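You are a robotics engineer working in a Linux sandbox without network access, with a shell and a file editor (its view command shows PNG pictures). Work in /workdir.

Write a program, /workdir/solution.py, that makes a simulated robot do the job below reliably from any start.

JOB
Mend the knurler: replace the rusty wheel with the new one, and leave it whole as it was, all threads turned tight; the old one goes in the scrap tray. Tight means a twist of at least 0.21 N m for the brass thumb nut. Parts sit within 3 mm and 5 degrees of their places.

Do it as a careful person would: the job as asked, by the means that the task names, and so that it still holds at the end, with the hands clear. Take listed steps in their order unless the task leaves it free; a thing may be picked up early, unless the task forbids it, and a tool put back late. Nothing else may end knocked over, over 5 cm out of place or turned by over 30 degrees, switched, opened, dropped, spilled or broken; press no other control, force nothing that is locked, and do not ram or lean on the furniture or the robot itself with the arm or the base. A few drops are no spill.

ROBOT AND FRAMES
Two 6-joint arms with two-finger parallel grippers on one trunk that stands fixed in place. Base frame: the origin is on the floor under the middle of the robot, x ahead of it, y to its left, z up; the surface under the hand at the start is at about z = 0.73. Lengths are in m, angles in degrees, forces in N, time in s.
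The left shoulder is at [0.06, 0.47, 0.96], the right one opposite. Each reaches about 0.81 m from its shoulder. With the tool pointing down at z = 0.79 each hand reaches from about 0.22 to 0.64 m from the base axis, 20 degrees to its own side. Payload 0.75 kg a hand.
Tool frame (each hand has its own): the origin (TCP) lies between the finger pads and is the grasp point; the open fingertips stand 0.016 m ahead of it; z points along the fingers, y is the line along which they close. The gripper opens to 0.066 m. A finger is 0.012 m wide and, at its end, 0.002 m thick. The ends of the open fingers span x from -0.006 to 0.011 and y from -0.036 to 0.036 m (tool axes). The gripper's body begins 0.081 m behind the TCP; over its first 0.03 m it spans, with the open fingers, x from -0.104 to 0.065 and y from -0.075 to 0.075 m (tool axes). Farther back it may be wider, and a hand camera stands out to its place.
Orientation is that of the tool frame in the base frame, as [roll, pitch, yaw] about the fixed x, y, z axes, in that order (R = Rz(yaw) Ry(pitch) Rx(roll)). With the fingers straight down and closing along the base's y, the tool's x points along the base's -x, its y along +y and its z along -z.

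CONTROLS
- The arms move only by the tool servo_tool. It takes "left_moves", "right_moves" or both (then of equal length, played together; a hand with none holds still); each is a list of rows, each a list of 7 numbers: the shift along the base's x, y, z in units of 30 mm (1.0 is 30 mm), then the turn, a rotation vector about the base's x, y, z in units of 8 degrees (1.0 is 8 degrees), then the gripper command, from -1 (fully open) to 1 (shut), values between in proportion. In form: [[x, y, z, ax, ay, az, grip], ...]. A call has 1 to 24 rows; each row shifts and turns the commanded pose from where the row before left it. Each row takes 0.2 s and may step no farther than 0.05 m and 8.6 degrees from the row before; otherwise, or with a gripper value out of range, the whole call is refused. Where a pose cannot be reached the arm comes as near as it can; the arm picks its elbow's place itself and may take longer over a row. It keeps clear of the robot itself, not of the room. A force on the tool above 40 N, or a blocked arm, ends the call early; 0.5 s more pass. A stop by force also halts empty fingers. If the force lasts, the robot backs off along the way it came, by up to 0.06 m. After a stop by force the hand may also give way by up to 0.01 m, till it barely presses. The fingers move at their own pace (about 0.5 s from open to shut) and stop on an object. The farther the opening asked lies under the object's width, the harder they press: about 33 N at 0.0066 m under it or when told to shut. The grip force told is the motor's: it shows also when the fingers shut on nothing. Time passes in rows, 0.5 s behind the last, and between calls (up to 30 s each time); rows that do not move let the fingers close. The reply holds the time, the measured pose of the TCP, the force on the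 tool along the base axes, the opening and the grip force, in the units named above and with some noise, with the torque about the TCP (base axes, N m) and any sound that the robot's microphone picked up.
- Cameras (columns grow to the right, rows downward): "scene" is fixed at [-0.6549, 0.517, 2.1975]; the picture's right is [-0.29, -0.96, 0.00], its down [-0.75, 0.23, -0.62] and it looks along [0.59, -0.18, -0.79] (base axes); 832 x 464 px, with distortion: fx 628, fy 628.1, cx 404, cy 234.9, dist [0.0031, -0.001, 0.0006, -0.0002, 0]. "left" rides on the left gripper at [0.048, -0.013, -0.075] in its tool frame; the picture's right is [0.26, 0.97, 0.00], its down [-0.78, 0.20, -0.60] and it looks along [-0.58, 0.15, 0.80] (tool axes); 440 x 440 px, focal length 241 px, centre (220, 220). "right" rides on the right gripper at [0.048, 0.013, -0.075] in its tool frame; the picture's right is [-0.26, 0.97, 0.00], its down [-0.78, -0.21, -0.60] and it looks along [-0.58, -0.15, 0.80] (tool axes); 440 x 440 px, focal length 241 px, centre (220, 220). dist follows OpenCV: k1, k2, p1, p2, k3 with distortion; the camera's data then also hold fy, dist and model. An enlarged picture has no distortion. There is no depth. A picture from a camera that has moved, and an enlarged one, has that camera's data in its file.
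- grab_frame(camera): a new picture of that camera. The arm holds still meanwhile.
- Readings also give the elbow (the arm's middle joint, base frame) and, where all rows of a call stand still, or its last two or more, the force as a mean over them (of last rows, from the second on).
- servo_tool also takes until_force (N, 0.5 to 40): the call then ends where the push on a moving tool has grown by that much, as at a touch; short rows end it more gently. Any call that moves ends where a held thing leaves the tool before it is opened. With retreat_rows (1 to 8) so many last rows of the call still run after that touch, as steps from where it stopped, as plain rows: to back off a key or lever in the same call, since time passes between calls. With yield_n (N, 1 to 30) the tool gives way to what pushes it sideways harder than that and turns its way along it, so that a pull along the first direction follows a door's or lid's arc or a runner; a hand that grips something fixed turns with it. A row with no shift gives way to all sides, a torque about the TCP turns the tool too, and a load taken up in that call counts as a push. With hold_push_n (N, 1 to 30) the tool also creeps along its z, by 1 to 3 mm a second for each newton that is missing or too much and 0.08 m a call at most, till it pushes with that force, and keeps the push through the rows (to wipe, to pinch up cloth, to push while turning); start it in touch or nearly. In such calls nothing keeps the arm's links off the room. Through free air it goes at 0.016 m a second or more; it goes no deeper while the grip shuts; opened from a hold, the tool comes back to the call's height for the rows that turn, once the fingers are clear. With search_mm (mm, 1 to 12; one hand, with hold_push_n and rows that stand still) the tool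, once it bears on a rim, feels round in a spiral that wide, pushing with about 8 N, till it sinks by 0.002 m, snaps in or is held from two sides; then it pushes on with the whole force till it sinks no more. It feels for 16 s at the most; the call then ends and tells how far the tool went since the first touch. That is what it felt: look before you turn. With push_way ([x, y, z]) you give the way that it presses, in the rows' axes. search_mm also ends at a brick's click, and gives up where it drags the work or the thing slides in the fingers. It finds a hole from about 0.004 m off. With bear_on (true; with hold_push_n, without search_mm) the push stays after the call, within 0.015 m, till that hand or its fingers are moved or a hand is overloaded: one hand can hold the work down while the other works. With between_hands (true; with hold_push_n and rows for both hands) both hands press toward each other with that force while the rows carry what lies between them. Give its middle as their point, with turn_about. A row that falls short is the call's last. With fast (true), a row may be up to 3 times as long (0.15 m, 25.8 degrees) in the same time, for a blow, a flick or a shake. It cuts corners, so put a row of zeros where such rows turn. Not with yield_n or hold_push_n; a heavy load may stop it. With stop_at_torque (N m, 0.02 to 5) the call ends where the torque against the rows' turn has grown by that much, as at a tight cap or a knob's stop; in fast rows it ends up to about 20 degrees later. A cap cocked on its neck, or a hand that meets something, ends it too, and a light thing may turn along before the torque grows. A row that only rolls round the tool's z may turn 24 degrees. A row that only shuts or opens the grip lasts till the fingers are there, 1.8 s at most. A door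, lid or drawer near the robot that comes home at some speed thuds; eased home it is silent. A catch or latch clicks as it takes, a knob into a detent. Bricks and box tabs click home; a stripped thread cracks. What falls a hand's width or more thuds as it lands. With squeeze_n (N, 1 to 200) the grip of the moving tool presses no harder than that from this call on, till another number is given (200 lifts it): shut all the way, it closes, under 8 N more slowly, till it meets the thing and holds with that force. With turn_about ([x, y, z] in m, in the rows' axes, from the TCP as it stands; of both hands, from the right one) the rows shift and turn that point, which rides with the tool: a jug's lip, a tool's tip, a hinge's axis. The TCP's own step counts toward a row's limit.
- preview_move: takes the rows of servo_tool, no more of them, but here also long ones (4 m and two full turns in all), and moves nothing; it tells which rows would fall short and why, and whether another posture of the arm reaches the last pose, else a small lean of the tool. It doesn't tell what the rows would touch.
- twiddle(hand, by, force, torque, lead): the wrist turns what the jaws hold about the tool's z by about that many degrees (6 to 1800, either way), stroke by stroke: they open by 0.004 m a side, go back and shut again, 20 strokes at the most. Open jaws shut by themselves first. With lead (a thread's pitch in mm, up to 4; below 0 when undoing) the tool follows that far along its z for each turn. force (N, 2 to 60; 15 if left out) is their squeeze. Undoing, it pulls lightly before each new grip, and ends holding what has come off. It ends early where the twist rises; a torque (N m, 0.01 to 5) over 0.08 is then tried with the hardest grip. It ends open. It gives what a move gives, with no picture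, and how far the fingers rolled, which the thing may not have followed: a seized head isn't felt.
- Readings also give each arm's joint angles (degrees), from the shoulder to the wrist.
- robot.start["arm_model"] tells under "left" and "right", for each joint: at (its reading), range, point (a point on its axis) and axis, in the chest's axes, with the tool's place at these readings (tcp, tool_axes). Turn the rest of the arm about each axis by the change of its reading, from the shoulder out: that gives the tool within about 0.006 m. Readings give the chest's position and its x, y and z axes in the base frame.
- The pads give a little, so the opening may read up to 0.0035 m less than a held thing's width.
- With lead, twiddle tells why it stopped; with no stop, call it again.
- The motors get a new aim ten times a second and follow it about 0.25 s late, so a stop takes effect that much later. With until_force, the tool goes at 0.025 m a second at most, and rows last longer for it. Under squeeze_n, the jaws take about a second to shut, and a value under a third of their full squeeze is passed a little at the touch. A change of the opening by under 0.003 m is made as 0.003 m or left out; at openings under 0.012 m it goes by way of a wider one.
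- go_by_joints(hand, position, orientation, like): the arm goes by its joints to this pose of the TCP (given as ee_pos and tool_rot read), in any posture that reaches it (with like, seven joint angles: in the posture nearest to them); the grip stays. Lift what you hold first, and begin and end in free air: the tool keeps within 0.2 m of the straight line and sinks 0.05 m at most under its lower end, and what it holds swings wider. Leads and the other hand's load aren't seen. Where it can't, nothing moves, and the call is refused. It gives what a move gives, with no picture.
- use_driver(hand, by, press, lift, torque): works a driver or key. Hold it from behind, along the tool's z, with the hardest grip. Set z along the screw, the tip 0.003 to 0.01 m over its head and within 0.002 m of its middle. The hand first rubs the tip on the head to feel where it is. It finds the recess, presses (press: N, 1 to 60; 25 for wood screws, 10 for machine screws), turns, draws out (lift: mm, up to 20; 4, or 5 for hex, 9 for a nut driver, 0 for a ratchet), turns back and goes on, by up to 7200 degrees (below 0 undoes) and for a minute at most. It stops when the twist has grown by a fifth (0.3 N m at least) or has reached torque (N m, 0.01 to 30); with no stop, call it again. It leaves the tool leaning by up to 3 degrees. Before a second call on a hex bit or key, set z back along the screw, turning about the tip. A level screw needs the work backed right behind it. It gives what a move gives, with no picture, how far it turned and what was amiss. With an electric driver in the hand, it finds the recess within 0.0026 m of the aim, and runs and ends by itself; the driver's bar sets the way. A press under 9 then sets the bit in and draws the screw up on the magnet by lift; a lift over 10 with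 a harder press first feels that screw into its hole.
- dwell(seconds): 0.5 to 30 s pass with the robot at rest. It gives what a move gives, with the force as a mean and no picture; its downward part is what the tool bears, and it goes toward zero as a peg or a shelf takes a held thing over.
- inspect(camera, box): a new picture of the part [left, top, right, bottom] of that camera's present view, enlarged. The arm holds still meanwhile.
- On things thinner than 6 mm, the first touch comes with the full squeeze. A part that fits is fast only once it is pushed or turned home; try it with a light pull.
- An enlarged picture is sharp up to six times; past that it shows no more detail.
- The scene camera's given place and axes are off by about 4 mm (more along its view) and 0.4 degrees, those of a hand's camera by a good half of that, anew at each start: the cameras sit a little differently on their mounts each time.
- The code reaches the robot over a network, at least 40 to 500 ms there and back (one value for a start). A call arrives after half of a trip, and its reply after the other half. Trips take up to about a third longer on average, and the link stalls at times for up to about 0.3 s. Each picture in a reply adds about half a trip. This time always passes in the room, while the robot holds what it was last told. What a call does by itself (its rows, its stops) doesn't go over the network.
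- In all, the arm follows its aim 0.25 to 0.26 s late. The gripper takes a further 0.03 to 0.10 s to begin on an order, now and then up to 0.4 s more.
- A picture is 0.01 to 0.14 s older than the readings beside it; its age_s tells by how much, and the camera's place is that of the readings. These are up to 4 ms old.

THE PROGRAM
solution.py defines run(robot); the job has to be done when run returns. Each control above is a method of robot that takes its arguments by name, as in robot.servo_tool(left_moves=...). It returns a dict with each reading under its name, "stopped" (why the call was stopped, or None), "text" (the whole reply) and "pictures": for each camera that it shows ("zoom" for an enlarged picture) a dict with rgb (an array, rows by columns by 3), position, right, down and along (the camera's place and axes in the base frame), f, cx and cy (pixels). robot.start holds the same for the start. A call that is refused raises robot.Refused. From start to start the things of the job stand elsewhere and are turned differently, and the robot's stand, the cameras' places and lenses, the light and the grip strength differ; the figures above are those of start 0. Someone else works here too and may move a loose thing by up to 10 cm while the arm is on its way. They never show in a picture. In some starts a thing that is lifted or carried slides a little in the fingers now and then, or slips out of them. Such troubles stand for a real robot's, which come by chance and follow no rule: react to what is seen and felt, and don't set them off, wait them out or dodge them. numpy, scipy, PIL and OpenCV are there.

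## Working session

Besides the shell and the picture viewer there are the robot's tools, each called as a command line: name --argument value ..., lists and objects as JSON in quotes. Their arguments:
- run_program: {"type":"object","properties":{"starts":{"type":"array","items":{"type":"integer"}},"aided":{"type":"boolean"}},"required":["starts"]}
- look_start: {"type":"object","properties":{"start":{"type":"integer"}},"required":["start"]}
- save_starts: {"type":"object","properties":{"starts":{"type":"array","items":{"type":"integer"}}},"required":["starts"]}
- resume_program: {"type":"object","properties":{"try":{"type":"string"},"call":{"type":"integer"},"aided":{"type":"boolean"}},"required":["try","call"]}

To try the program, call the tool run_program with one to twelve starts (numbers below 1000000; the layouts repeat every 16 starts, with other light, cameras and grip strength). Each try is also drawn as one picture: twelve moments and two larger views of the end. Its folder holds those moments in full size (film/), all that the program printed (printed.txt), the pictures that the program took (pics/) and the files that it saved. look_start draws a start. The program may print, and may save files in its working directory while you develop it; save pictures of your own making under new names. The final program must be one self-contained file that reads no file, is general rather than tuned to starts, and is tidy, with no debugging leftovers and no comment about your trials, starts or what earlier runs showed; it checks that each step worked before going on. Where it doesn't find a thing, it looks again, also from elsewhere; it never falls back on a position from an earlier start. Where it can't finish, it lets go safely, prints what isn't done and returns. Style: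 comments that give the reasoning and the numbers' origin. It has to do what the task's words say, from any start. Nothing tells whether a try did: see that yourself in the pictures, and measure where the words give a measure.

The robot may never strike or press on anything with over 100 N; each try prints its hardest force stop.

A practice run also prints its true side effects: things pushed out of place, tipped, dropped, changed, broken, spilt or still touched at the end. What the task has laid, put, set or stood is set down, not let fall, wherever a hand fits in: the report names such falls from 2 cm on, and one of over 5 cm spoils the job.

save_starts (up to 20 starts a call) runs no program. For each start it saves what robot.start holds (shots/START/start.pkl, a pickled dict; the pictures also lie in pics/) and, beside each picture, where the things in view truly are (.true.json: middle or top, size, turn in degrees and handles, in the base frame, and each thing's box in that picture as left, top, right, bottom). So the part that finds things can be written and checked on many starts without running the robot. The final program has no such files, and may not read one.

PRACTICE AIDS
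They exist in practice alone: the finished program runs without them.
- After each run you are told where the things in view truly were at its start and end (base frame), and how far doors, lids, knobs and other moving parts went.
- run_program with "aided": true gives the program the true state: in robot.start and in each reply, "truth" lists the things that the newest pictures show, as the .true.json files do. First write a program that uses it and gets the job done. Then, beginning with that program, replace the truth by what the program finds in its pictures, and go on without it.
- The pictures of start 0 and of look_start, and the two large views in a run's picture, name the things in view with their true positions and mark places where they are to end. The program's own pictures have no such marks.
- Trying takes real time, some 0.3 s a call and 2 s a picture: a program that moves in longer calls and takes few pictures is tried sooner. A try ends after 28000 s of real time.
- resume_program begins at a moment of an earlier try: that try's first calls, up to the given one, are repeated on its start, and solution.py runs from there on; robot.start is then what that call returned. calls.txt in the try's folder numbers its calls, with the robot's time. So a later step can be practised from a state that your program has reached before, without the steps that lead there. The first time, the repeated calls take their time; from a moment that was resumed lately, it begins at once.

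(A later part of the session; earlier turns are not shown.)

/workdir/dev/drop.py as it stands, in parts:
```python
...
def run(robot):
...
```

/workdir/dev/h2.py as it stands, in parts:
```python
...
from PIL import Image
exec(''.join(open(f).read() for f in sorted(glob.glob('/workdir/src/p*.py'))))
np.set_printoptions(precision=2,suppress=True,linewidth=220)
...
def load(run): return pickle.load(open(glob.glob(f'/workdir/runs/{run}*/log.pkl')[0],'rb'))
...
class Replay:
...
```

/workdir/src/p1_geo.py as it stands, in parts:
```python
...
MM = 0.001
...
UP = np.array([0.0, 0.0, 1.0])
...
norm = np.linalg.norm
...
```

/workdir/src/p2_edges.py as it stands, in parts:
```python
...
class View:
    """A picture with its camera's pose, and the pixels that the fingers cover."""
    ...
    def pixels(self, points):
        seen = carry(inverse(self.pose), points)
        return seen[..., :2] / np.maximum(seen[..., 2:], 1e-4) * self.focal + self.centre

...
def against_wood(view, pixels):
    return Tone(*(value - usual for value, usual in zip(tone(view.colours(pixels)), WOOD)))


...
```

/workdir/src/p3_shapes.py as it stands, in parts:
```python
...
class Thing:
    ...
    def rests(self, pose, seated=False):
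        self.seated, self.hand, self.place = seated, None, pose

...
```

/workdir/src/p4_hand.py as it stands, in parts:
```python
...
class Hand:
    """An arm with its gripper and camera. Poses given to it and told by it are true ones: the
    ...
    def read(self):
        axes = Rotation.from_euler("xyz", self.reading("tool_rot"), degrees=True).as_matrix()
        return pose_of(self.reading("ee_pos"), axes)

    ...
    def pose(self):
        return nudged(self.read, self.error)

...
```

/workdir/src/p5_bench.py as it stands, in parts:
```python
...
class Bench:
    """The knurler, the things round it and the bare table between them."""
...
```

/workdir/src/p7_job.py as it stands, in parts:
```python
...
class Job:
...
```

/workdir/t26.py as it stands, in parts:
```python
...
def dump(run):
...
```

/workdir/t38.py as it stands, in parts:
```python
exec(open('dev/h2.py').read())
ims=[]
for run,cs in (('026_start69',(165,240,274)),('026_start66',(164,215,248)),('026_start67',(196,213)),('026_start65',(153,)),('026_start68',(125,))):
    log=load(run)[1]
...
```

View /workdir/pics/m.png

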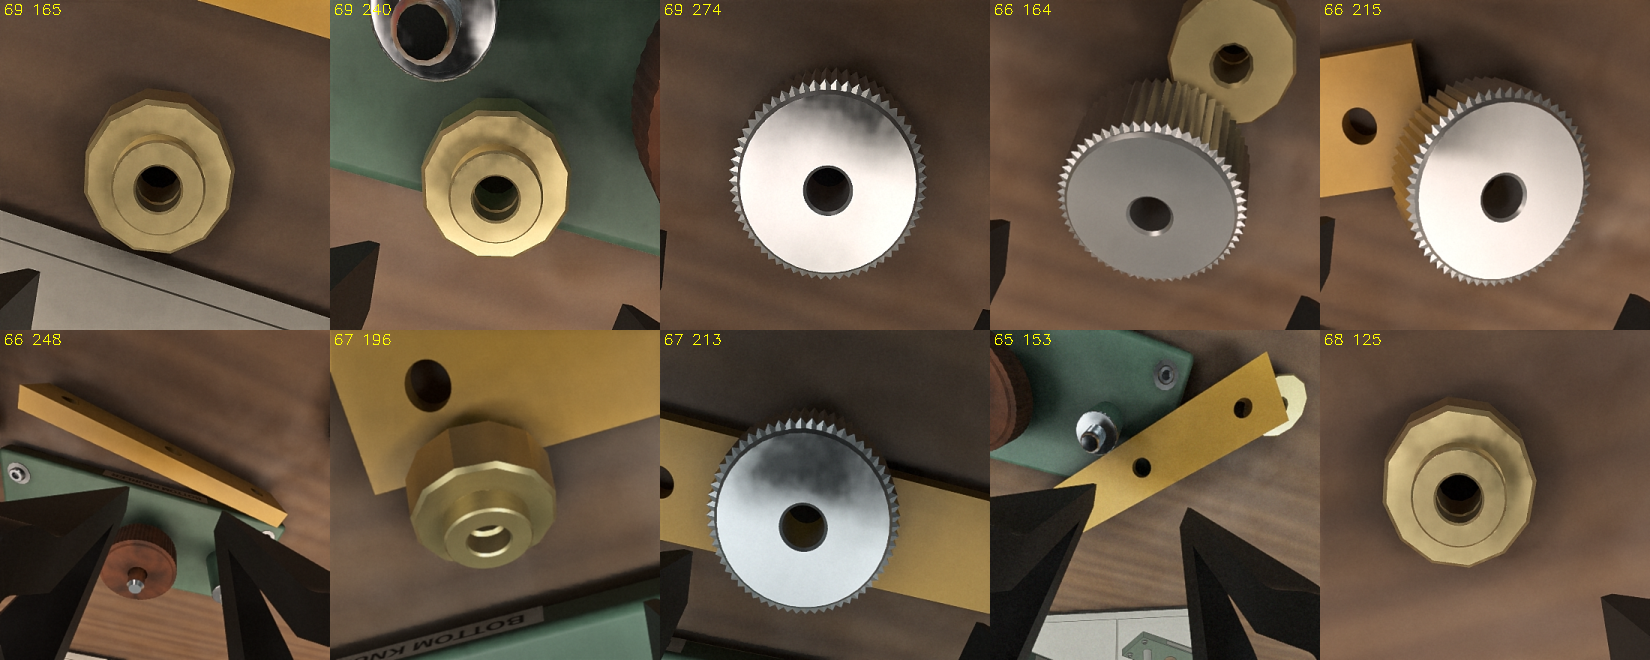

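```bash
cd /workdir && cat > t39.py <<'EOF'
src=open('dev/h2.py').read().replace("/workdir/src/p*.py","/workdir/old/src_026/p*.py"); exec(src); exec(open('dev/drop.py').read())
import io,contextlib
OUT=[]; J=[None]; LAST=[]
oi=Job.__init__
def init(self,robot): oi(self,robot); J[0]=self
Job.__init__=init
ol=Hand.look
def look(self,*a,**k):
    v=ol(self,*a,**k); LAST.append(v); return v
Hand.look=look
def note(*a):
    if a[0]=='PIC':
        b=J[0].bench
        OUT.append(dict(run=RUN,call=CALL[0],name=a[1],tilt=a[2],centre=a[3]*MM,frame=b.frame,views=[{k:x for k,x in v.__dict__.items() if k!='hand'} for v in LAST[-3:]],things=[(t.name,t.pose,t.seated) for t in b.things]))
for RUN in ('026_start65','026_start66','026_start67','026_start68','026_start69'):
    try:
        with contextlib.redirect_stdout(io.StringIO()): run(Replay(RUN))
    except End as e: print(RUN,e)
print(len(OUT)); pickle.dump(OUT,open('drops.pkl','wb'))
EOF
python3 t39.py; cat > t40.py <<'EOF'
exec(open('dev/h2.py').read())
def cases():
    for d in pickle.load(open('drops.pkl','rb')):
        b=Bench(); b.frame=d['frame']
        for t,(n,p,s) in zip(b.things,d['things']): t.rests(p,s)
        d['thing']=min((t for t in b.things if t.name==d['name']),key=lambda t:norm(t.pose[:2,3]-d['centre'][:2])); d['bench']=b
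        V=[]
        for x in d['views']:
            w=View.__new__(View); w.__dict__.update(x); V.append(w)
        d['V']=V; yield d
if __name__=='__main__' and len(sys.argv)>1:
    ims=[]
    for d in cases():
        th=d['thing']; top=d['centre']+UP*th.shape.height/2
        out=[]
        for v in d['V'][:2]:
            ring=top+0.7*min(th.shape.body.half[:2])*np.array([[np.cos(a),np.sin(a),0] for a in np.arange(12)*np.pi/6])
            out.append(np.median(np.array(against_wood(v,v.pixels(ring)[None])),axis=(1,2)))
        print(d['run'][-2:],d['call'],d['name'][-6:],d['tilt'],*out)
EOF
python3 t40.py 1
```

```text
30
65 153 bridge 16 [-0.01 -0.4   0.4 ] [ 0.   -0.42  0.19]
66 164  wheel 20 [-0.17  0.13  0.44] [-0.17  0.13  0.43]
66 215  wheel 163 [-0.16  0.14  0.92] [-0.16  0.14  0.75]
66 248 bridge 90 [ 0.06 -0.35 -0.42] [ 0.09 -0.49 -0.93]
67 125 mb nut 180 [-0.22  0.17 -0.23] [-0.25  0.18 -1.32]
67 171 mb nut 180 [-0.21  0.05  1.02] [-0.19 -0.01  0.93]
67 196 mb nut 144 [-0.11 -0.11 -0.06] [-0.1  -0.13 -0.24]
67 213  wheel 180 [-0.26  0.2   1.  ] [-0.26  0.2   0.37]
67 230 mb nut 180 [-0.2  -0.    0.86] [-0.17 -0.07  0.66]
67 266  wheel 0 [-0.23  0.19  1.05] [-0.23  0.19  1.02]
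67 280  wheel 180 [-0.23  0.19  1.09] [-0.23  0.19  0.95]
67 294  wheel 0 [-0.23  0.19  1.01] [-0.23  0.19  0.99]
68 125 mb nut 180 [-0.14 -0.02  0.43] [-0.03 -0.12 -0.17]
68 172 mb nut 180 [-0.18  0.06  0.62] [-0.05 -0.11  0.  ]
68 189 mb nut 180 [-0.19 -0.04  0.91] [-0.15 -0.05  0.35]
68 206 mb nut 180 [-0.1  -0.   -0.07] [-0.05 -0.12 -0.04]
69 165 mb nut 180 [-0.11 -0.1   0.87] [-0.07 -0.19  0.18]
69 202 mb nut 180 [-0.12 -0.1   0.87] [-0.07 -0.2   0.22]
69 240 mb nut 180 [-0.19 -0.08  0.98] [-0.07 -0.18  0.53]
69 257 mb nut 180 [-0.16 -0.09  0.96] [-0.09 -0.16  0.6 ]
69 274  wheel 180 [-0.22  0.19  1.11] [-0.22  0.19  1.11]
69 291 mb nut 180 [-0.16 -0.08  0.95] [-0.07 -0.18  0.45]
69 316 mb nut 180 [-0.14 -0.09  0.96] [-0.09 -0.15  0.67]
69 335 mb nut 180 [-0.17 -0.06  0.99] [-0.08 -0.18  0.55]
69 351 mb nut 180 [-0.13 -0.09  0.86] [-0.1  -0.15  0.77]
69 371  wheel 180 [-0.19  0.17  0.58] [-0.2   0.18  0.97]
69 404 mb nut 180 [-0.15 -0.09  0.94] [-0.08 -0.18  0.65]
69 420 mb nut 180 [-0.16 -0.09  0.96] [-0.1  -0.16  0.7 ]
69 437  wheel 180 [-0.19  0.17  0.58] [-0.19  0.18  0.74]
69 464 mb nut 180 [-0.16 -0.1   0.95] [-0.09 -0.16  0.72]
```

```bash
cd /workdir && ls && wc -l src/*.py && cat build.sh && cat src/p1_geo.py src/p2_edges.py
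```

```text
build.sh
dev
drops.pkl
mont.py
nv.sh
old
pics
pk.py
reach.py
replay.py
runs
shots
solution.py
src
start0
summ.py
t1.py
t10.py
t11.py
t12.py
t13.py
t14.py
t15.py
t16.py
t17.py
t18.py
t19.py
t2.py
t20.py
t21.py
t22.py
t23.py
t24.py
t25.py
t26.py
t27.py
t28.py
t29.py
t3.py
t30.py
t31.py
t32.py
t33.py
t34.py
t35.py
t36.py
t37.py
t38.py
t39.py
t4.py
t40.py
t5.py
t6.py
t7.py
t8.py
t9.py
v012.pkl
v013.pkl
  147 src/p1_geo.py
  200 src/p2_edges.py
  191 src/p3_shapes.py
  309 src/p4_hand.py
  193 src/p5_bench.py
  130 src/p6_plan.py
  459 src/p7_job.py
 1629 total
#!/bin/bash
# build.sh [run calls] : sources + logging, optionally resuming
cd /workdir; cat src/p[1-7]_*.py dev/logwrap.py > solution.py
[ -n "$1" ] && sed -i "s/^_RESUME=None/_RESUME=('$1',$2)/" solution.py
python3 -c "import solution"
import copy
from collections import namedtuple
from contextlib import suppress

import cv2
import numpy as np
from scipy.spatial.transform import Rotation

MM = 0.001
DEG = np.pi / 180
UP = np.array([0.0, 0.0, 1.0])


class Setback(Exception):
    """A step went wrong, and can be begun anew."""


class Trouble(Exception):
    """The job cannot be finished."""


# ---------------------------------------------------------------- poses (4 x 4 matrices)

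inverse = np.linalg.inv
norm = np.linalg.norm


def pose_of(position=(0, 0, 0), axes=np.eye(3)):
    pose = np.eye(4)
    pose[:3, :3], pose[:3, 3] = axes, position
    return pose


def turn(vector):
    return Rotation.from_rotvec(vector).as_matrix()


def level(position, yaw=0.0):
    return pose_of(position, turn(UP * yaw))


def raised(pose, height):
    return pose_of(UP * height) @ pose


def turned(pose, angle):
    """The pose turned about its own z."""
    return pose @ level((0, 0, 0), angle)


def carry(pose, points):
    return np.asarray(points, float) @ pose[:3, :3].T + pose[:3, 3]


def nudged(pose, change, pivot=None):
    """The pose shifted by change[:3] and turned by change[3:] about the pivot (or its origin)."""
    pivot = pose[:3, 3] if pivot is None else pivot
    axes = turn(change[3:])
    return pose_of(pivot + change[:3] - axes @ pivot, axes) @ pose


def gap(goal, pose):
    """The change that nudges pose into goal."""
    twist = Rotation.from_matrix(goal[:3, :3] @ pose[:3, :3].T).as_rotvec()
    return np.r_[goal[:3, 3] - pose[:3, 3], twist]


def yaw_of(pose):
    return bearing(pose[:3, 0])


def bearing(way):
    return np.arctan2(way[1], way[0])


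def tilt_of(pose):
    return np.arccos(np.clip(pose[2, 2], -1, 1))


def wrapped(angle, period=2 * np.pi):
    return (angle + period / 2) % period - period / 2


def unit(vectors):
    return vectors / (norm(vectors, axis=-1, keepdims=True) + 1e-12)


def square_up(axes):
    left, _, right = np.linalg.svd(axes)
    return left @ right


def pointing(position, yaw, lean=0.0):
    """A tool pose with the fingers down. The camera looks towards yaw, and the fingertips lean
    that way too. The lean is about the closing line, so the pads stay upright."""
    return pose_of(position, turn(UP * yaw) @ turn([0, np.pi - lean, 0]))


def spread(across, height, tilt, yaw):
    """Standard deviations of a pose, from mm and degrees."""
    return np.array([across * MM, across * MM, height * MM, tilt * DEG, tilt * DEG, yaw * DEG])



# ---------------------------------------------------------------- solids

# A box (half its size) or an upright cylinder (radius, radius, half its height).
Solid = namedtuple("Solid", "round middle half")


def box(half_x, half_y, bottom, top, x=0.0, y=0.0):
    return Solid(False, np.array([x, y, (bottom + top) / 2]), np.array([half_x, half_y, (top - bottom) / 2]))


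def cylinder(radius, bottom, top, x=0.0, y=0.0):
    return box(radius, radius, bottom, top, x, y)._replace(round=True)


def distance(solid, points):
    """From the solid's surface to each point; below zero inside."""
    off = abs(points - solid.middle)
    if solid.round:
        off = np.stack([norm(off[..., :2], axis=-1), 0 * off[..., 1], off[..., 2]], -1)
    off = off - solid.half
    return norm(np.maximum(off, 0), axis=-1) + np.minimum(off.max(-1), 0)


def rim_of(solid):
    """Points round the solid's bottom and top."""
    angle = np.arange(16) * np.pi / 8
    ring = np.column_stack([np.cos(angle), np.sin(angle)])
    if not solid.round:
        ring /= abs(ring).max(1, keepdims=True)
    return solid.middle + solid.half * [[*point, z] for z in (-1, 1) for point in ring]


def hides(solid, points, eye):
    """Which of the points lie behind the solid, seen from eye (all in the solid's frame)."""
    start, way = points - solid.middle, eye - points + 1e-9
    first, second = (-solid.half - start) / way, (solid.half - start) / way
    enter = np.maximum(np.minimum(first, second).max(1), 0)
    leave = np.minimum(np.maximum(first, second).min(1), 1)
    if not solid.round:
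        return enter < leave
    nearest = -(start[:, :2] * way[:, :2]).sum(1) / (way[:, :2] ** 2).sum(1)
    passing = start[:, :2] + np.clip(nearest, enter, leave)[:, None] * way[:, :2]
    return (enter < leave) & (norm(passing, axis=1) < solid.half[0])

# ---------------------------------------------------------------- pictures and edges

class View:
    """A picture with its camera's pose, and the pixels that the fingers cover."""

    def __init__(self, picture, gains=1.0):
        self.rgb = cv2.GaussianBlur((picture["rgb"] * gains).astype(np.float32), (0, 0), 0.7)
        self.focal = picture["f"]
        self.centre = np.array([picture["cx"], picture["cy"]])
        self.size = np.array(self.rgb.shape[1::-1])
        axes = np.column_stack([picture["right"], picture["down"], picture["along"]])
        self.pose = pose_of(picture["position"], square_up(axes))
        self.covered = np.zeros(self.rgb.shape[:2], np.uint8)

    def placed(self, pose):
        other = copy.copy(self)
        other.pose = pose
        return other

    def without(self, hulls):
        """The same view, with these convex sets of points covered as well."""
        other = copy.copy(self)
        other.covered = self.covered.copy()
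        for hull in hulls:
            if carry(inverse(self.pose), hull)[:, 2].min() > 0:
                outline = cv2.convexHull(np.clip(self.pixels(hull), -9999, 9999).astype(np.int32))
                cv2.fillConvexPoly(other.covered, outline, 1)
        return other

    def pixels(self, points):
        seen = carry(inverse(self.pose), points)
        return seen[..., :2] / np.maximum(seen[..., 2:], 1e-4) * self.focal + self.centre

    def shows(self, pixels, border=4):
        inside = ((pixels > border) & (pixels < self.size - border)).all(-1)
        index = np.clip(pixels, 0, self.size - 1).astype(int)
        return inside & (self.covered[index[..., 1], index[..., 0]] == 0)

    def colours(self, pixels):
        # Pixel middles lie at halves in the camera's figures, at whole numbers in OpenCV's.
        at = (pixels - 0.5).astype(np.float32)
        return cv2.remap(self.rgb, at[..., 0], at[..., 1], cv2.INTER_LINEAR,
                         borderMode=cv2.BORDER_REPLICATE)


Tone = namedtuple("Tone", "red blue light")


def tone(rgb):
    """Log ratios of red and blue to green, which light and shade leave alone, and log brightness."""
    logs = np.log(rgb + 6)
    return Tone(logs[..., 0] - logs[..., 1], logs[..., 2] - logs[..., 1], logs.mean(-1))


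# Each camera is balanced so that the table shows in this tone.
WOOD = Tone(0.22, -0.19, 4.45)


def against_wood(view, pixels):
    return Tone(*(value - usual for value, usual in zip(tone(view.colours(pixels)), WOOD)))


def over(value, limit, soft=0.04):
    """A soft 'value > limit', from 0 to 1."""
    return 0.5 + 0.5 * np.tanh((value - limit) / (2 * soft))


# How well the tones just inside (a) and outside (b) an edge suit its kind.
EDGE_KINDS = {
    "green": lambda a, b: over(-a.red, 0.02) * over(b.red - a.red, 0.12),
    "yellow": lambda a, b: over(-a.blue, 0.35) * over(b.blue - a.blue, 0.22),
    "yellow top": lambda a, b: over(-a.blue, 0.35) * over(a.light - b.light, 0.15),
    "red": lambda a, b: over(a.red, 0.3) * over(a.red - b.red, 0.15),
    "washer": lambda a, b: over(a.light - b.light, 0.2) * over(-b.red, 0.05),
    "bright": lambda a, b: over(a.light - b.light, 0.15),
    "dark": lambda a, b: over(b.light - a.light, 0.2),
    "any": lambda a, b: over(abs(a.light - b.light) + abs(a.blue - b.blue), 0.15),
}

# Points on an edge, its direction there, the way out of the face that it bounds, and its weight.
Edge = namedtuple("Edge", "kind points along out weight")
Fit = namedtuple("Fit", "pose share count sigma")


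def line_edge(kind, start, end, out, weight=1.0, step=1.5 * MM):
    start, end = np.array(start, float), np.array(end, float)
    count = max(2, int(norm(end - start) / step))
    points = start + ((np.arange(count) + 0.5) / count)[:, None] * (end - start)
    return Edge(kind, points, np.tile(unit(end - start), (count, 1)), np.tile(out, (count, 1)), weight)


def ring_edge(kind, middle, radius, weight=1.0):
    count = 12 * max(2, int(radius / (3 * MM)))
    angle = (np.arange(count) + 0.5) * 2 * np.pi / count
    out = np.column_stack([np.cos(angle), np.sin(angle), 0 * angle])
    return Edge(kind, middle + radius * out, np.cross(UP, out), out, weight)


def visible_edges(view, shape, pose, blockers):
    """Per edge of the shape: the edge, and its visible points with their pixels and normals."""
    eye = view.pose[:3, 3]
    edges = shape.edges(carry(inverse(pose), eye))
    points = carry(pose, np.vstack([edge.points for edge in edges]))
    free = view.shows(view.pixels(points))
    # An edge is tested from 2 mm nearer to the eye, so that its own solid does not hide it.
    points += 2 * MM * unit(eye - points)
    for other, place in [(shape, pose), *blockers]:
        back = inverse(place)
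        for solid in other.solids:
            free &= ~hides(solid, carry(back, points), carry(back, eye))
    for edge, shown in zip(edges, np.split(free, np.cumsum([len(edge.points) for edge in edges]))):
        if shown.any():
            pixels, ahead, outside = (view.pixels(carry(pose, (edge.points + 1e-4 * step)[shown]))
                                      for step in (0, edge.along, edge.out))
            normals = unit(ahead - pixels)[:, ::-1] * [-1, 1]
            normals *= np.sign(((outside - pixels) * normals).sum(1))[:, None]
            yield edge, edge.points[shown], pixels, normals


def seek_edges(view, kind, pixels, normals, reach):
    """How far along each normal (pixels) the best edge of this kind lies, and whether there is one."""
    steps = np.arange(-np.ceil(reach) - 3, np.ceil(reach) + 3.1, 0.5)
    line = pixels[:, None] + steps[None, :, None] * normals[:, None]
    side = (normals[:, ::-1] * [-1, 1])[:, None]
    profile = sum(view.colours(line + k * side) for k in (-1, 0, 1)) / 3
    steps = steps[6:-6]
    slope = norm(profile[:, 7:-5] - profile[:, 5:-7], axis=-1)
    peak = np.zeros(slope.shape, bool)
    peak[:, 1:-1] = (slope[:, 1:-1] >= slope[:, :-2]) & (slope[:, 1:-1] > slope[:, 2:])
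    suits = EDGE_KINDS[kind](tone(profile[:, 2:-10]), tone(profile[:, 10:-2]))
    score = peak * suits * slope / (slope + 10) * np.exp(-0.8 * (steps / reach) ** 2)
    rows, best = np.arange(len(pixels)), np.clip(score.argmax(1), 1, len(steps) - 2)
    before, at, after = (slope[rows, best + k] for k in (-1, 0, 1))
    fraction = np.clip((before - after) / (2 * (before - 2 * at + after) - 1e-9), -0.5, 0.5)
    return steps[best] + 0.5 * fraction, score[rows, best] > 0.15


def slide(view, shape, pose, reach, blockers=()):
    """The pose shifted across the line of sight, by up to reach (m), to where its edges suit best."""
    depth = carry(inverse(view.pose), pose[:3, 3])[2]
    span = reach / depth * view.focal
    step = max(1.0, span / 25)
    shifts = np.stack(np.meshgrid(*[np.arange(-span, span + step, step)] * 2), -1)
    straddle = max(2.0, 1.3 * MM / depth * view.focal, step)
    score, middle = np.zeros(shifts.shape[:2]), []
    for edge, points, pixels, normals in visible_edges(view, shape, pose, blockers):
        middle.append(points)
        at = pixels[::3, None] + shifts.reshape(1, -1, 2)
        across = straddle * normals[::3, None]
        suits = EDGE_KINDS[edge.kind](tone(view.colours(at - across)), tone(view.colours(at + across)))
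        score += (suits * view.shows(at)).sum(0).reshape(score.shape)
    if not middle:
        return pose
    score = cv2.GaussianBlur(score, (0, 0), 1.0) * (1 - 0.1 * (norm(shifts, axis=-1) / span) ** 2)
    shift = shifts[np.unravel_index(score.argmax(), score.shape)]
    depth = carry(inverse(view.pose) @ pose, np.vstack(middle).mean(0))[2]
    return pose_of(view.pose[:3, :2] @ shift * depth / view.focal) @ pose


def fit(views, shape, guess, sigma, start=None, pivot=None, blockers=(), reach=4 * MM):
    """The shape's pose from its edges in the views. guess and sigma are what was known before
    (turns about pivot); the search begins at start, reach wide, and narrows."""
    pivot = guess[:3, 3] if pivot is None else pivot
    pose = guess if start is None else start
    reaches = [reach * 0.6 ** k for k in range(9) if reach * 0.6 ** k > 0.7 * MM] + [0.6 * MM] * 2
    for width in reaches:
        found, sought = [], np.zeros(2)
        for view in views:
            for edge, points, pixels, normals in visible_edges(view, shape, pose, blockers):
                scale = view.focal / carry(inverse(view.pose) @ pose, points)[:, 2].mean()
                wide = max(2.0, width * scale)
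                offsets, good = seek_edges(view, edge.kind, pixels, normals, wide)
                # Long straight edges also fit a shape that has slid along them, so the edges that
                # face along the shape and those that face across it are counted apart.
                facing = (normals @ (view.pixels(carry(pose, points[0] + np.eye(3)[:2] * MM)) - pixels[0]).T) ** 2
                facing /= facing.sum(1, keepdims=True)
                sought += facing.sum(0)
                # An edge is placed to 0.3 px, and a shape is only so true.
                noise = np.hypot(0.3, shape.true_to * scale)
                found.append((view, points[good], (pixels + offsets[:, None] * normals)[good],
                              normals[good], facing[good], edge.weight, noise, max(1.5 * noise, wide / 4)))
        for _ in range(4):
            moved = gap(pose @ inverse(guess) @ pose_of(pivot), pose_of(pivot))
            centre = pivot + moved[:3]
            normal, pull, count = np.diag(sigma ** -2.0), moved / sigma ** 2, np.zeros(2)
            for view, points, targets, normals, facing, weight, noise, outlier in found:
                points = carry(pose, points)
                seen = carry(inverse(view.pose), points)
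                miss = ((view.pixels(points) - targets) * normals).sum(1)
                slope = np.column_stack([normals, -(normals * seen[:, :2]).sum(1) / seen[:, 2]])
                slope = (slope * view.focal / seen[:, 2:]) @ view.pose[:3, :3].T
                rows = np.hstack([slope, np.cross(points - centre, slope)])
                # Neighbours on an edge share their errors, so ten count as one.
                weights = 0.1 * weight / noise ** 2 / (1 + (miss / outlier) ** 2)
                normal, pull = normal + rows.T @ (weights[:, None] * rows), pull + rows.T @ (weights * miss)
                count += facing[abs(miss) < 2.5 * noise].sum(0)
            pose = nudged(pose, -np.linalg.solve(normal, pull), centre)
    return Fit(pose, (count / (sought + 3)).min(), count.sum(), np.sqrt(np.diag(inverse(normal))))
```

```bash
cd /workdir && cat src/p3_shapes.py src/p4_hand.py
```

```text
# ---------------------------------------------------------------- the things

TABLE = 0.73
# The sizes were measured in enlarged pictures. The knurler's frame has its origin on the table
# under the axle, x along the bridge and z up; a thing's frame lies in the middle of its underside.
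STUDS = (-58 * MM, 58 * MM)
STUD_TOP, AXLE_TOP = 67.5 * MM, 63 * MM
WHEEL_SEAT, BRIDGE_SEAT, NUT_SEAT = 28 * MM, 51 * MM, 61 * MM
# The studs are M8, and stand 6 mm deep in a nut.
PITCH, THREAD = 1.25 * MM, 6 * MM
TIGHT = 0.21
FINGERTIP = 16 * MM
# The fingers' middle lies this far along the tool's x from the wrist's axis (seen by rolling the wrist).
PAD_OFF = 3.4 * MM
# The robot's own deck, as the scene camera shows it.
DECK = box(0.17, 0.6, TABLE, 0.83)


class Shape:
    """A shape has solids and edges(eye). One that is sought also has body (its outline) and
    looks(tone), which tells how well a colour suits its top. A part has width (between the fingers),
    low (the fingertips' height over its underside), pad (its middle along the tool's x) and entry
    (the height at which it meets its pegs)."""
    solids = ()
    true_to = 0.1 * MM


def sides_of(half):
    """A rectangle's four sides, as their two ends and the way out."""
    corners = np.array([[1, -1, 0], [1, 1, 0], [-1, 1, 0], [-1, -1, 0]]) * [*half[:2], 0]
    for start, end in zip(corners, np.roll(corners, -1, 0)):
        yield start, end, unit(start + end)


class Nut(Shape):
    # It is held on the wrist's axis, so that rolling the wrist turns it in place.
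    height, width, low, pad, entry = 16 * MM, 29 * MM, 6 * MM, 0.0, STUD_TOP
    body = cylinder(15 * MM, 0, height)
    solids = [body]

    def edges(self, eye):
        return [ring_edge("bright", UP * self.height, 13.97 * MM), ring_edge("dark", UP * self.height, 4.95 * MM)]

    def looks(self, tone):
        return over(tone.light, 0.45, 0.08) * over(-tone.red, 0.07)


class Bridge(Shape):
    # The wheel's rim stands out 1 mm under it, so the fingertips must not reach past its underside.
    height, width, low, pad, entry = 10 * MM, 32 * MM, 2 * MM, PAD_OFF, STUD_TOP
    body = box(75 * MM, 16 * MM, 0, height)
    solids = [body]

    def edges(self, eye):
        top = UP * self.height
        edges = [ring_edge("any", top, 5.2 * MM)] + [ring_edge("any", top + [x, 0, 0], 4.4 * MM) for x in STUDS]
        for start, end, out in sides_of(self.body.half):
            side_shows = (eye - start) @ out / eye[2]
            if side_shows < 0:
                edges.append(line_edge("yellow", start + top, end + top, out))
            elif side_shows > 0.1:
                edges.append(line_edge("yellow top", start + top, end + top, out))
                edges.append(line_edge("yellow", start, end, out, 0.5))
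        return edges

    def looks(self, tone):
        return over(-tone.blue, 0.2) * over(-abs(tone.red), -0.17) * over(tone.light, 0)


class Wheel(Shape):
    # The pads sink between its teeth, so it reads 1.5 mm narrower than it is.
    height, width, low, pad, entry = 22 * MM, 46.5 * MM, 5 * MM, PAD_OFF, AXLE_TOP
    body = cylinder(24 * MM, 0, height)
    solids = [body]

    def edges(self, eye):
        # The face mirrors the room, so it may be lighter or darker than its chamfers.
        return [ring_edge("any", UP * self.height, radius * MM) for radius in (21.25, 5.9)]

    def looks(self, tone):
        return over(tone.light, 0.3, 0.08) * over(tone.blue, 0.07)


class RustyWheel(Wheel):
    def looks(self, tone):
        return over(-tone.light, 0.2, 0.08) * over(tone.red, 0.0)


class Tray(Shape):
    height, floor, true_to = 30 * MM, 4 * MM, 0.6 * MM
    body = box(50 * MM, 60 * MM, 0, height)
    solids = [box(*np.array(wall) * MM) for side in (-1, 1)
              for wall in ((2.5, 60, 0, 30, side * 47.5, 0), (50, 2.5, 0, 30, 0, side * 57.5))]

    def edges(self, eye):
        """Its rim is a light bead, 2.4 mm wide, over shaded walls; the corners are rounded."""
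        edges = []
        for start, end, out in sides_of(self.body.half - 0.8 * MM):
            ends = np.array([start, end]) + np.outer([12 * MM, -12 * MM], unit(end - start)) + UP * 29.5 * MM
            outside_shows = (eye - start) @ out / eye[2]
            if outside_shows < 0.05:
                edges.append(line_edge("red", *ends, out, step=2.5 * MM))
            if outside_shows < -0.1:
                edges.append(line_edge("bright", *(ends - 2.4 * MM * out), -out, step=2.5 * MM))
            if outside_shows > 0.1:
                edges.append(line_edge("bright", *ends, out, step=2.5 * MM))
        return edges

    def looks(self, tone):
        return over(tone.red, 0.2)


class Knurler(Shape):
    """The fixed base with its pegs, together with the parts that are known to sit on it."""
    fixed = ([box(95 * MM, 40 * MM, 0, 13.5 * MM), cylinder(12 * MM, 0, WHEEL_SEAT), cylinder(5 * MM, 0, AXLE_TOP)]
             + [cylinder(radius * MM, 0, top, x) for x in STUDS for radius, top in ((10, BRIDGE_SEAT), (4, STUD_TOP))])

    def __init__(self, seated=()):
        self.seated = list(seated)
        self.solids = self.fixed + [shape.body._replace(middle=shape.body.middle + seat) for shape, seat in self.seated]

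    def edges(self, eye):
        edges = [ring_edge("any", UP * AXLE_TOP, 3.58 * MM)]
        edges += [ring_edge("any", [x, 0, STUD_TOP], 3 * MM) for x in STUDS]
        edges += [ring_edge("washer", np.array([x, y, 15.3]) * MM, 6.36 * MM) for x in (-83, 83) for y in (-28, 28)]
        # The base's rim is rounded by 2 mm; where its dark side shows, the outline is not used.
        for start, end, out in sides_of(np.array([93, 38]) * MM):
            start, end = start + UP * 12 * MM, end + UP * 12 * MM
            if (eye - start) @ out < 0:
                graze = unit(np.cross(end - start, eye - start))
                graze *= 2 * MM * np.sign(graze @ out)
                edges.append(line_edge("green", start + graze, end + graze, out, 0.3, 2.5 * MM))
        for shape, seat in self.seated:
            if not isinstance(shape, RustyWheel):
                edges += [edge._replace(points=edge.points + seat) for edge in shape.edges(eye - seat)]
        return edges


class Gripper(Shape):
    """The gripper in the tool's frame; its fingers were measured in enlarged pictures."""

    def __init__(self, width):
        self.width = width

    def both(self, points):
        points = np.array(points) * MM + [PAD_OFF, self.width / 2, 0]
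        return [points * [1, side, 1] for side in (-1, 1)]

    def edges(self, eye):
        ends = self.both([[3.9, 0, 16], [-3.9, 0, 16], [-5.3, 0.15, 14.5], [-12.7, 2.2, -6],
                          [5.1, 3.3, 14.5], [9.8, 11.1, -6]])
        outs = np.array([[0, -1, 0], [-1, -1, 0], [1, 1, 0]])
        return [line_edge("dark", *points[2 * k:2 * k + 2], outs[k] * [1, side, 1], step=0.6 * MM)
                for side, points in zip((-1, 1), ends) for k in range(3)]

    def blades(self):
        """Points on the two tapered blades, from the tips to the knuckles."""
        tip = [[x, y, 16.7] for x in (-5.5, 0, 5.5) for y in (-0.5, 3.5)]
        root = [[x, y, -46] for x in (-28, -3, 21) for y in (-0.5, 29)]
        return self.both(np.linspace(tip, root, 8).reshape(-1, 3))

    def hulls(self):
        """Convex pieces that hold what the camera sees of the fingers."""
        return self.blades() + self.both([[x, y, z] for x in (-20, 20) for y in (0, 34) for z in (-42, -62)])

    def outline(self):
        """The points that could meet something: blades, camera housing and body."""
        housing = box(17 * MM, 30 * MM, -85 * MM, -51 * MM, 48 * MM)
        body = box(85 * MM, 75 * MM, -111 * MM, -81 * MM, -20 * MM)
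        return np.vstack([*self.blades(), rim_of(housing)[16:], rim_of(body)[16:]])


class Thing:
    """A part or the tray, and where it is: in a hand, on its seat in the knurler, or loose."""

    def __init__(self, name, shape, seat=None):
        self.name, self.shape = name, shape
        self.seat = None if seat is None else np.array(seat, float)
        self.seated, self.hand, self.place = False, None, None

    @property
    def pose(self):
        return self.place if self.hand is None else self.hand.pose @ self.place

    def rests(self, pose, seated=False):
        self.seated, self.hand, self.place = seated, None, pose

    def held(self, hand, pose_in_tool):
        self.seated, self.hand, self.place = False, hand, pose_in_tool

# ---------------------------------------------------------------- one arm

class Arm:
    """Kinematics from the robot's arm model; the place of a seventh joint in it is empty."""

    def __init__(self, start, side):
        model, chest = start["arm_model"][side], np.array(start["chest position"])
        self.used = norm(model["axis"], axis=1) > 0.5
        self.zero = np.radians(model["at"])[self.used]
        self.low, self.high = np.radians(model["range"])[self.used].T
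        self.axes = unit(np.array(model["axis"])[self.used])
        self.points = np.array(model["point"])[self.used] + chest
        self.tool = pose_of(model["tcp"] + chest, square_up(np.transpose(model["tool_axes"])))
        self.shoulder = self.points[1]
        self.reach = norm(self.points[2] - self.shoulder) + norm(self.points[4] - self.points[2])
        self.hand = norm(self.tool[:3, 3] - self.points[4])

    def forward(self, joints):
        """The tool's pose, and how it changes with each joint."""
        pose, axes, points = np.eye(4), [], []
        for axis, point, twist in zip(self.axes, self.points, turn(self.axes * (joints - self.zero)[:, None])):
            axes.append(pose[:3, :3] @ axis)
            points.append(carry(pose, point))
            pose = pose @ pose_of(point - twist @ point, twist)
        pose = pose @ self.tool
        return pose, np.vstack([np.cross(axes, pose[:3, 3] - points).T, np.transpose(axes)])

    def solve(self, goal, joints):
        for _ in range(60):
            pose, slopes = self.forward(joints)
            miss = gap(goal, pose)
            if norm(miss) < 2e-5:
                break
            step = np.linalg.solve(slopes.T @ slopes + 1e-5 * np.eye(6), slopes.T @ miss)
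            joints = joints + step * min(1, 0.3 / abs(step).max())
            joints[:5] = np.clip(joints, self.low, self.high)[:5]
        joints = np.r_[joints[:5], wrapped(joints[5])]
        return np.clip(joints, self.low, self.high)


class Hand:
    """An arm with its gripper and camera. Poses given to it and told by it are true ones: the
    difference from the motors' readings is kept in self.error and measured on the knurler."""

    OPEN = 66 * MM
    # Half of each joint's dead band, measured by rocking the joints, and taken a little small.
    BAND = np.array([0.2, 0.7, 0.4, 0.03, 0.03, 0.03]) * DEG

    def __init__(self, link, side):
        self.link, self.side = link, side
        self.arm = Arm(link.robot.start, side)
        self.blank = View(link.robot.start["pictures"][side])
        # The camera is read at this place in the tool's frame (found by rolling the wrist), but for a
        # shift of a millimetre or so that stays fixed in the base frame.
        place = np.array([47.7, -12.6 if side == "left" else 12.6, -75.2]) * MM
        self.mount = self.camera = pose_of(place, self.read[:3, :3].T @ self.blank.pose[:3, :3])
        self.unshift = self.read @ self.mount @ inverse(self.blank.pose)
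        self.roll_sign = np.sign(self.arm.axes[5] @ -self.arm.tool[:3, 2])
        self.error = np.zeros(6)
        self.gains = np.ones(3)
        self.calibrated = self.fixed = False
        self.grip = -1.0
        # In front of its shoulder and high up, it is clear of the work and of the other hand.
        self.home = pointing([0.27, 0.85 * self.arm.shoulder[1], 1.0], 0)
        # The commanded joint angles, and how much of them went into the dead bands.
        self.guess_aim(0.0)

    def reading(self, name):
        return self.link.state[f"{self.side}_{name}"]

    @property
    def read(self):
        axes = Rotation.from_euler("xyz", self.reading("tool_rot"), degrees=True).as_matrix()
        return pose_of(self.reading("ee_pos"), axes)

    @property
    def pose(self):
        return nudged(self.read, self.error)

    @property
    def joints(self):
        """The joints' readings are coarser than the tool's, so they only seed the solution."""
        return self.arm.solve(self.read, np.radians(self.reading("joint angles"))[self.arm.used])

    @property
    def width(self):
        return self.reading("width")

    @property
    def rolled(self):
        """The wrist's roll from the middle of its range, anticlockwise seen from above."""
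        return self.roll_sign * self.joints[5]

    def as_read(self, pose):
        return nudged(pose, -self.error)

    def to_spare(self, pose, shifts=0):
        """How much farther the wrist could go from the shoulder at this pose, or at shifts from it."""
        arm, pose = self.arm, self.as_read(pose)
        return arm.reach - norm(pose[:3, 3] + shifts - arm.hand * pose[:3, 2] - arm.shoulder, axis=-1)

    def outward(self, point):
        """The yaw at which the wrist's roll is in the middle of its range."""
        return bearing(point - self.arm.shoulder)

    def off(self, goal, point=(0, 0, 0)):
        """The change that would bring this point of the tool to its place at the goal."""
        return gap(goal @ pose_of(point), self.pose @ pose_of(point))

    # -- moving

    def guess_aim(self, lead):
        """A stop or a press leaves the command unknown: take it to lead the joints as it did before."""
        self.aim, self.slack, self.unsure = self.joints + lead, np.zeros(6), True

    def go_by_joints(self, goal):
        """Afterwards the command is known exactly."""
        joints = self.arm.solve(self.as_read(goal), self.joints)
        pose = self.arm.forward(joints)[0]
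        like = np.zeros(7)
        like[self.arm.used] = np.degrees(joints)
        self.link.call("go_by_joints", hand=self.side, position=pose[:3, 3].tolist(), like=like.tolist(),
                       orientation=Rotation.from_matrix(pose[:3, :3]).as_euler("xyz", degrees=True).tolist())
        self.aim, self.slack, self.unsure = joints, np.zeros(6), False

    def regain_aim(self):
        """In free air, replace a guessed command by a known one: 10 mm higher, since the arm sags by
        that much, and well within reach."""
        if self.unsure:
            pose = raised(self.pose, 10 * MM)
            inward = unit((self.arm.shoulder - pose[:3, 3]) * [1, 1, 0])
            was = self.aim - self.joints
            with suppress(self.link.robot.Refused):
                self.go_by_joints(pose_of(inward * max(0, 20 * MM - self.to_spare(pose))) @ pose)
            note('regain', was / DEG, (self.aim - self.joints) / DEG, mmdeg(self.off(pose)))

    def rows_for(self, change, pace, turning):
        """Rows that change the joints by this much, with the tool on a straight line. A joint only
        follows once its command has crossed the dead band, so that part is added. At the band's edge
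        it would creep on, so the command of one that is to rest goes to the middle."""
        moving = abs(change) > 0.25 * self.BAND
        slack = moving * np.sign(change) * self.BAND
        start = self.aim
        self.aim = np.clip(start + moving * change + slack - self.slack, self.arm.low + DEG, self.arm.high - DEG)
        self.slack = slack
        first, last = (self.arm.forward(joints)[0][:3, 3] for joints in (start, self.aim))
        count = max(1, int(np.ceil(norm(last - first) / pace)), int(abs(self.aim - start)[5] / (30 * DEG)))
        while True:
            poses = [pose_of(first + share * (last - first), self.arm.forward(start + share * (self.aim - start))[0][:3, :3])
                     for share in np.linspace(0, 1, count + 1)]
            steps = np.array([gap(after, before) for before, after in zip(poses, poses[1:])])
            widest = norm(steps[:, 3:], axis=1).max()
            if widest <= turning:
                return [[*row, self.grip] for row in (steps / np.repeat([30 * MM, 8 * DEG], 3)).tolist()]
            count = int(np.ceil(count * widest / turning))

    def drive(self, change, width=None, pace=30 * MM, turning=8 * DEG, **options):
        """Set the fingers, then change the joints by this much. Tells whether a torque stopped it."""
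        rows, lead = [], self.aim - self.joints
        # The long rows of a roll, and the row that waits for the fingers, may do nothing else.
        if width is not None or not change[:5].any():
            rows = self.rows_for(np.zeros(6), pace, turning)
        if width is not None:
            self.grip = float(np.clip(1 - 2 * width / self.OPEN, -1, 1))
            rows.append([0.0] * 6 + [self.grip])
        if change.any():
            rows += self.rows_for(change, pace, turning)
        for first in range(0, len(rows), 24):
            moves = {f"{self.side}_moves": rows[first:first + 24]}
            stopped = self.link.call("servo_tool", **moves, **options)["stopped"]
            if stopped:
                self.guess_aim(lead)
                if "stop_at_torque" in options and "left the tool" not in stopped:
                    return True
                raise Setback(f"the {self.side} hand was stopped: {stopped}")
        return False

    def set_width(self, width):
        self.drive(np.zeros(6), width)

    def go(self, goal, **options):
        """One move to the goal, good to a few millimetres."""
        joints = self.joints
        self.drive(self.arm.solve(self.as_read(goal), joints) - joints, **options)

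    def rise(self, height, **options):
        self.go(raised(self.pose, height), **options)

    def roll(self, angle, **options):
        """Turn the wrist alone, in the long rows that a pure roll may have."""
        return self.drive(np.array([0, 0, 0, 0, 0, self.roll_sign * angle]), **{"turning": 22 * DEG, **options})

    def creep(self, goal, point, height=1 * MM):
        """A fine step. Shoulder and elbow stick, so they only set the height, and the wrist swings
        the point into place as long as that tilts the tool by no more than 1.2 degrees."""
        miss, joints = self.off(goal, point), self.joints
        pose, slopes = self.arm.forward(joints)
        slopes[:3] += np.cross(slopes[3:].T, pose[:3, :3] @ point).T
        change = np.zeros(6)
        if abs(miss[2]) > height:
            change = self.arm.solve(raised(pose, miss[2]), joints) - joints
        # The wrist scatters by about 0.7 mm a move, so a little less than the whole miss is asked.
        swing = 0.85 * np.linalg.solve(slopes[[0, 1, 5], 3:], miss[[0, 1, 5]])
        if norm(miss[3:5] - slopes[3:5, 3:] @ swing) > 1.2 * DEG:
            self.go(goal, pace=8 * MM)
        else:
            self.drive(change + np.r_[0, 0, 0, swing], pace=8 * MM)

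    def settle(self, goal, point, across, height, yaw, steps=4):
        """Creep until the point is this near to its place; tells whether it is."""
        for step in range(steps + 1):
            miss = self.off(goal, point)
            if norm(miss[:2]) < across and abs(miss[2]) < height and abs(miss[5]) < yaw:
                return True
            if step < steps:
                self.creep(goal, point, height)
        return False

    def press(self, force, depth=0.0, **options):
        """Sink till the tool bears this force, or by about depth: it goes 3 mm a row in free air."""
        rows = {f"{self.side}_moves": [[0.0] * 6 + [self.grip]] * (3 + int(depth / (3 * MM)))}
        lead = self.aim - self.joints
        r = self.link.call("servo_tool", **rows, hold_push_n=force, push_way=[0, 0, -1], **options)
        note('press', force, options, r['stopped'] and r['stopped'][:60], self.reading('wrist_force'), self.width)
        self.guess_aim(lead)

    def gives(self):
        """Try what the fingers hold with a pull of about 20 N. The arm is the softer the farther it
        reaches: 4 N a mm at 0.25 m from the shoulder, 1.3 N at 0.55 m. A free thing follows by a
        third of the way or more, and friction then reads as 5 N at most."""
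        before = self.pose[2, 3]
        pull = 0.024 * norm((self.pose[:3, 3] - self.arm.shoulder)[:2])
        self.rise(pull, pace=4 * MM)
        note('pull', pull / MM, (self.pose[2, 3] - before) / pull, self.reading('wrist_force'), self.width)
        return (self.pose[2, 3] - before) / pull > -self.reading("wrist_force")[2] / 22

    # -- seeing

    def would_see(self, pose):
        """The camera's field at this tool pose, with the fingers as they are."""
        return self.blank.placed(self.camera).without(Gripper(self.width).hulls()).placed(pose @ self.camera)

    def look(self, points=None):
        """A picture, enlarged to the part that holds these points if any are given."""
        if points is None:
            picture = self.link.call("grab_frame", camera=self.side)["pictures"][self.side]
        else:
            picture = self.link.enlarge(self.side, self.blank.placed(self.pose @ self.camera), points)
        view = View(picture, self.gains)
        view.hand, view.read = self, self.unshift @ view.pose @ inverse(self.mount)
        return self.corrected(view.placed(self.camera).without(Gripper(self.width).hulls()))

    def corrected(self, view):
        return view.placed(nudged(view.read, self.error) @ self.camera)

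    def learn(self, view):
        """Take the error from a view whose true pose is known."""
        self.error, self.fixed = gap(view.pose @ inverse(self.camera), view.read), True

    def balance(self):
        """Take out the camera's colour cast. In the middle of the table the wood is warmer than paper
        and steel, and commoner than any other warm colour."""
        view = self.look()
        pixels = view.pixels(np.stack(np.meshgrid(np.linspace(0.2, 0.5, 40), np.linspace(-0.2, 0.25, 60), TABLE), -1)[:, :, 0])
        seen = np.stack(against_wood(view, pixels), -1)[view.shows(pixels)]
        seen = seen[seen[:, 2] > -1]
        if len(seen) > 100:
            warmth = seen[:, 0] - seen[:, 1]
            seen = seen[warmth > np.median(warmth) - 0.05]
            alike = norm((seen[:, None] - seen[::10]) / [0.04, 0.04, 0.25], axis=-1) < 1
            red, blue, light = np.median(seen[alike[:, alike.sum(0).argmax()]], 0)
            self.gains /= np.exp(np.array([red, 0, blue]) - (red + blue) / 3 + light)
        note('balance', self.side, len(seen), self.gains)

    def calibrate(self):
        """The camera sits a little off its given place: find where, from the fingertips."""
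        fingers = Gripper(self.width)
        views = [self.look(carry(self.pose, tip + np.array([[-13, -13, 0], [13, 13, 0]]) * MM)).placed(self.camera)
                 for tip in fingers.both([0, 3, 10])]
        for view in views:
            view.covered[:] = 0
        start = np.mean([slide(view, fingers, np.eye(4), 7 * MM) for view in views], 0)
        found = fit(views, fingers, np.eye(4), spread(3, 3, 0.15, 0.15), start, reach=3 * MM)
        note('calibrate', self.side, found.share, mmdeg(gap(found.pose, np.eye(4))))
        if found.share > 0.6:
            self.camera, self.calibrated = inverse(found.pose) @ self.camera, True


class Link:
    """The robot, with its latest readings."""

    def __init__(self, robot):
        self.robot, self.state = robot, robot.start

    def call(self, control, **arguments):
        reply = getattr(self.robot, control)(**arguments)
        if "left_ee_pos" in reply:
            self.state = reply
        return reply

    def enlarge(self, camera, whole, points):
        """An enlarged picture round the points; whole is the camera's full view."""
        pixels = np.clip(whole.pixels(points), 0, whole.size)
        low, high = pixels.min(0), pixels.max(0)
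        size = whole.size * np.clip(((high - low) / whole.size).max(), 1 / 6, 1)
        corner = np.clip((low + high - size) / 2, 0, whole.size - size)
        edges = [int(value) for value in (*corner, *(corner + size))]
        return self.call("inspect", camera=camera, box=edges)["pictures"]["zoom"]
```

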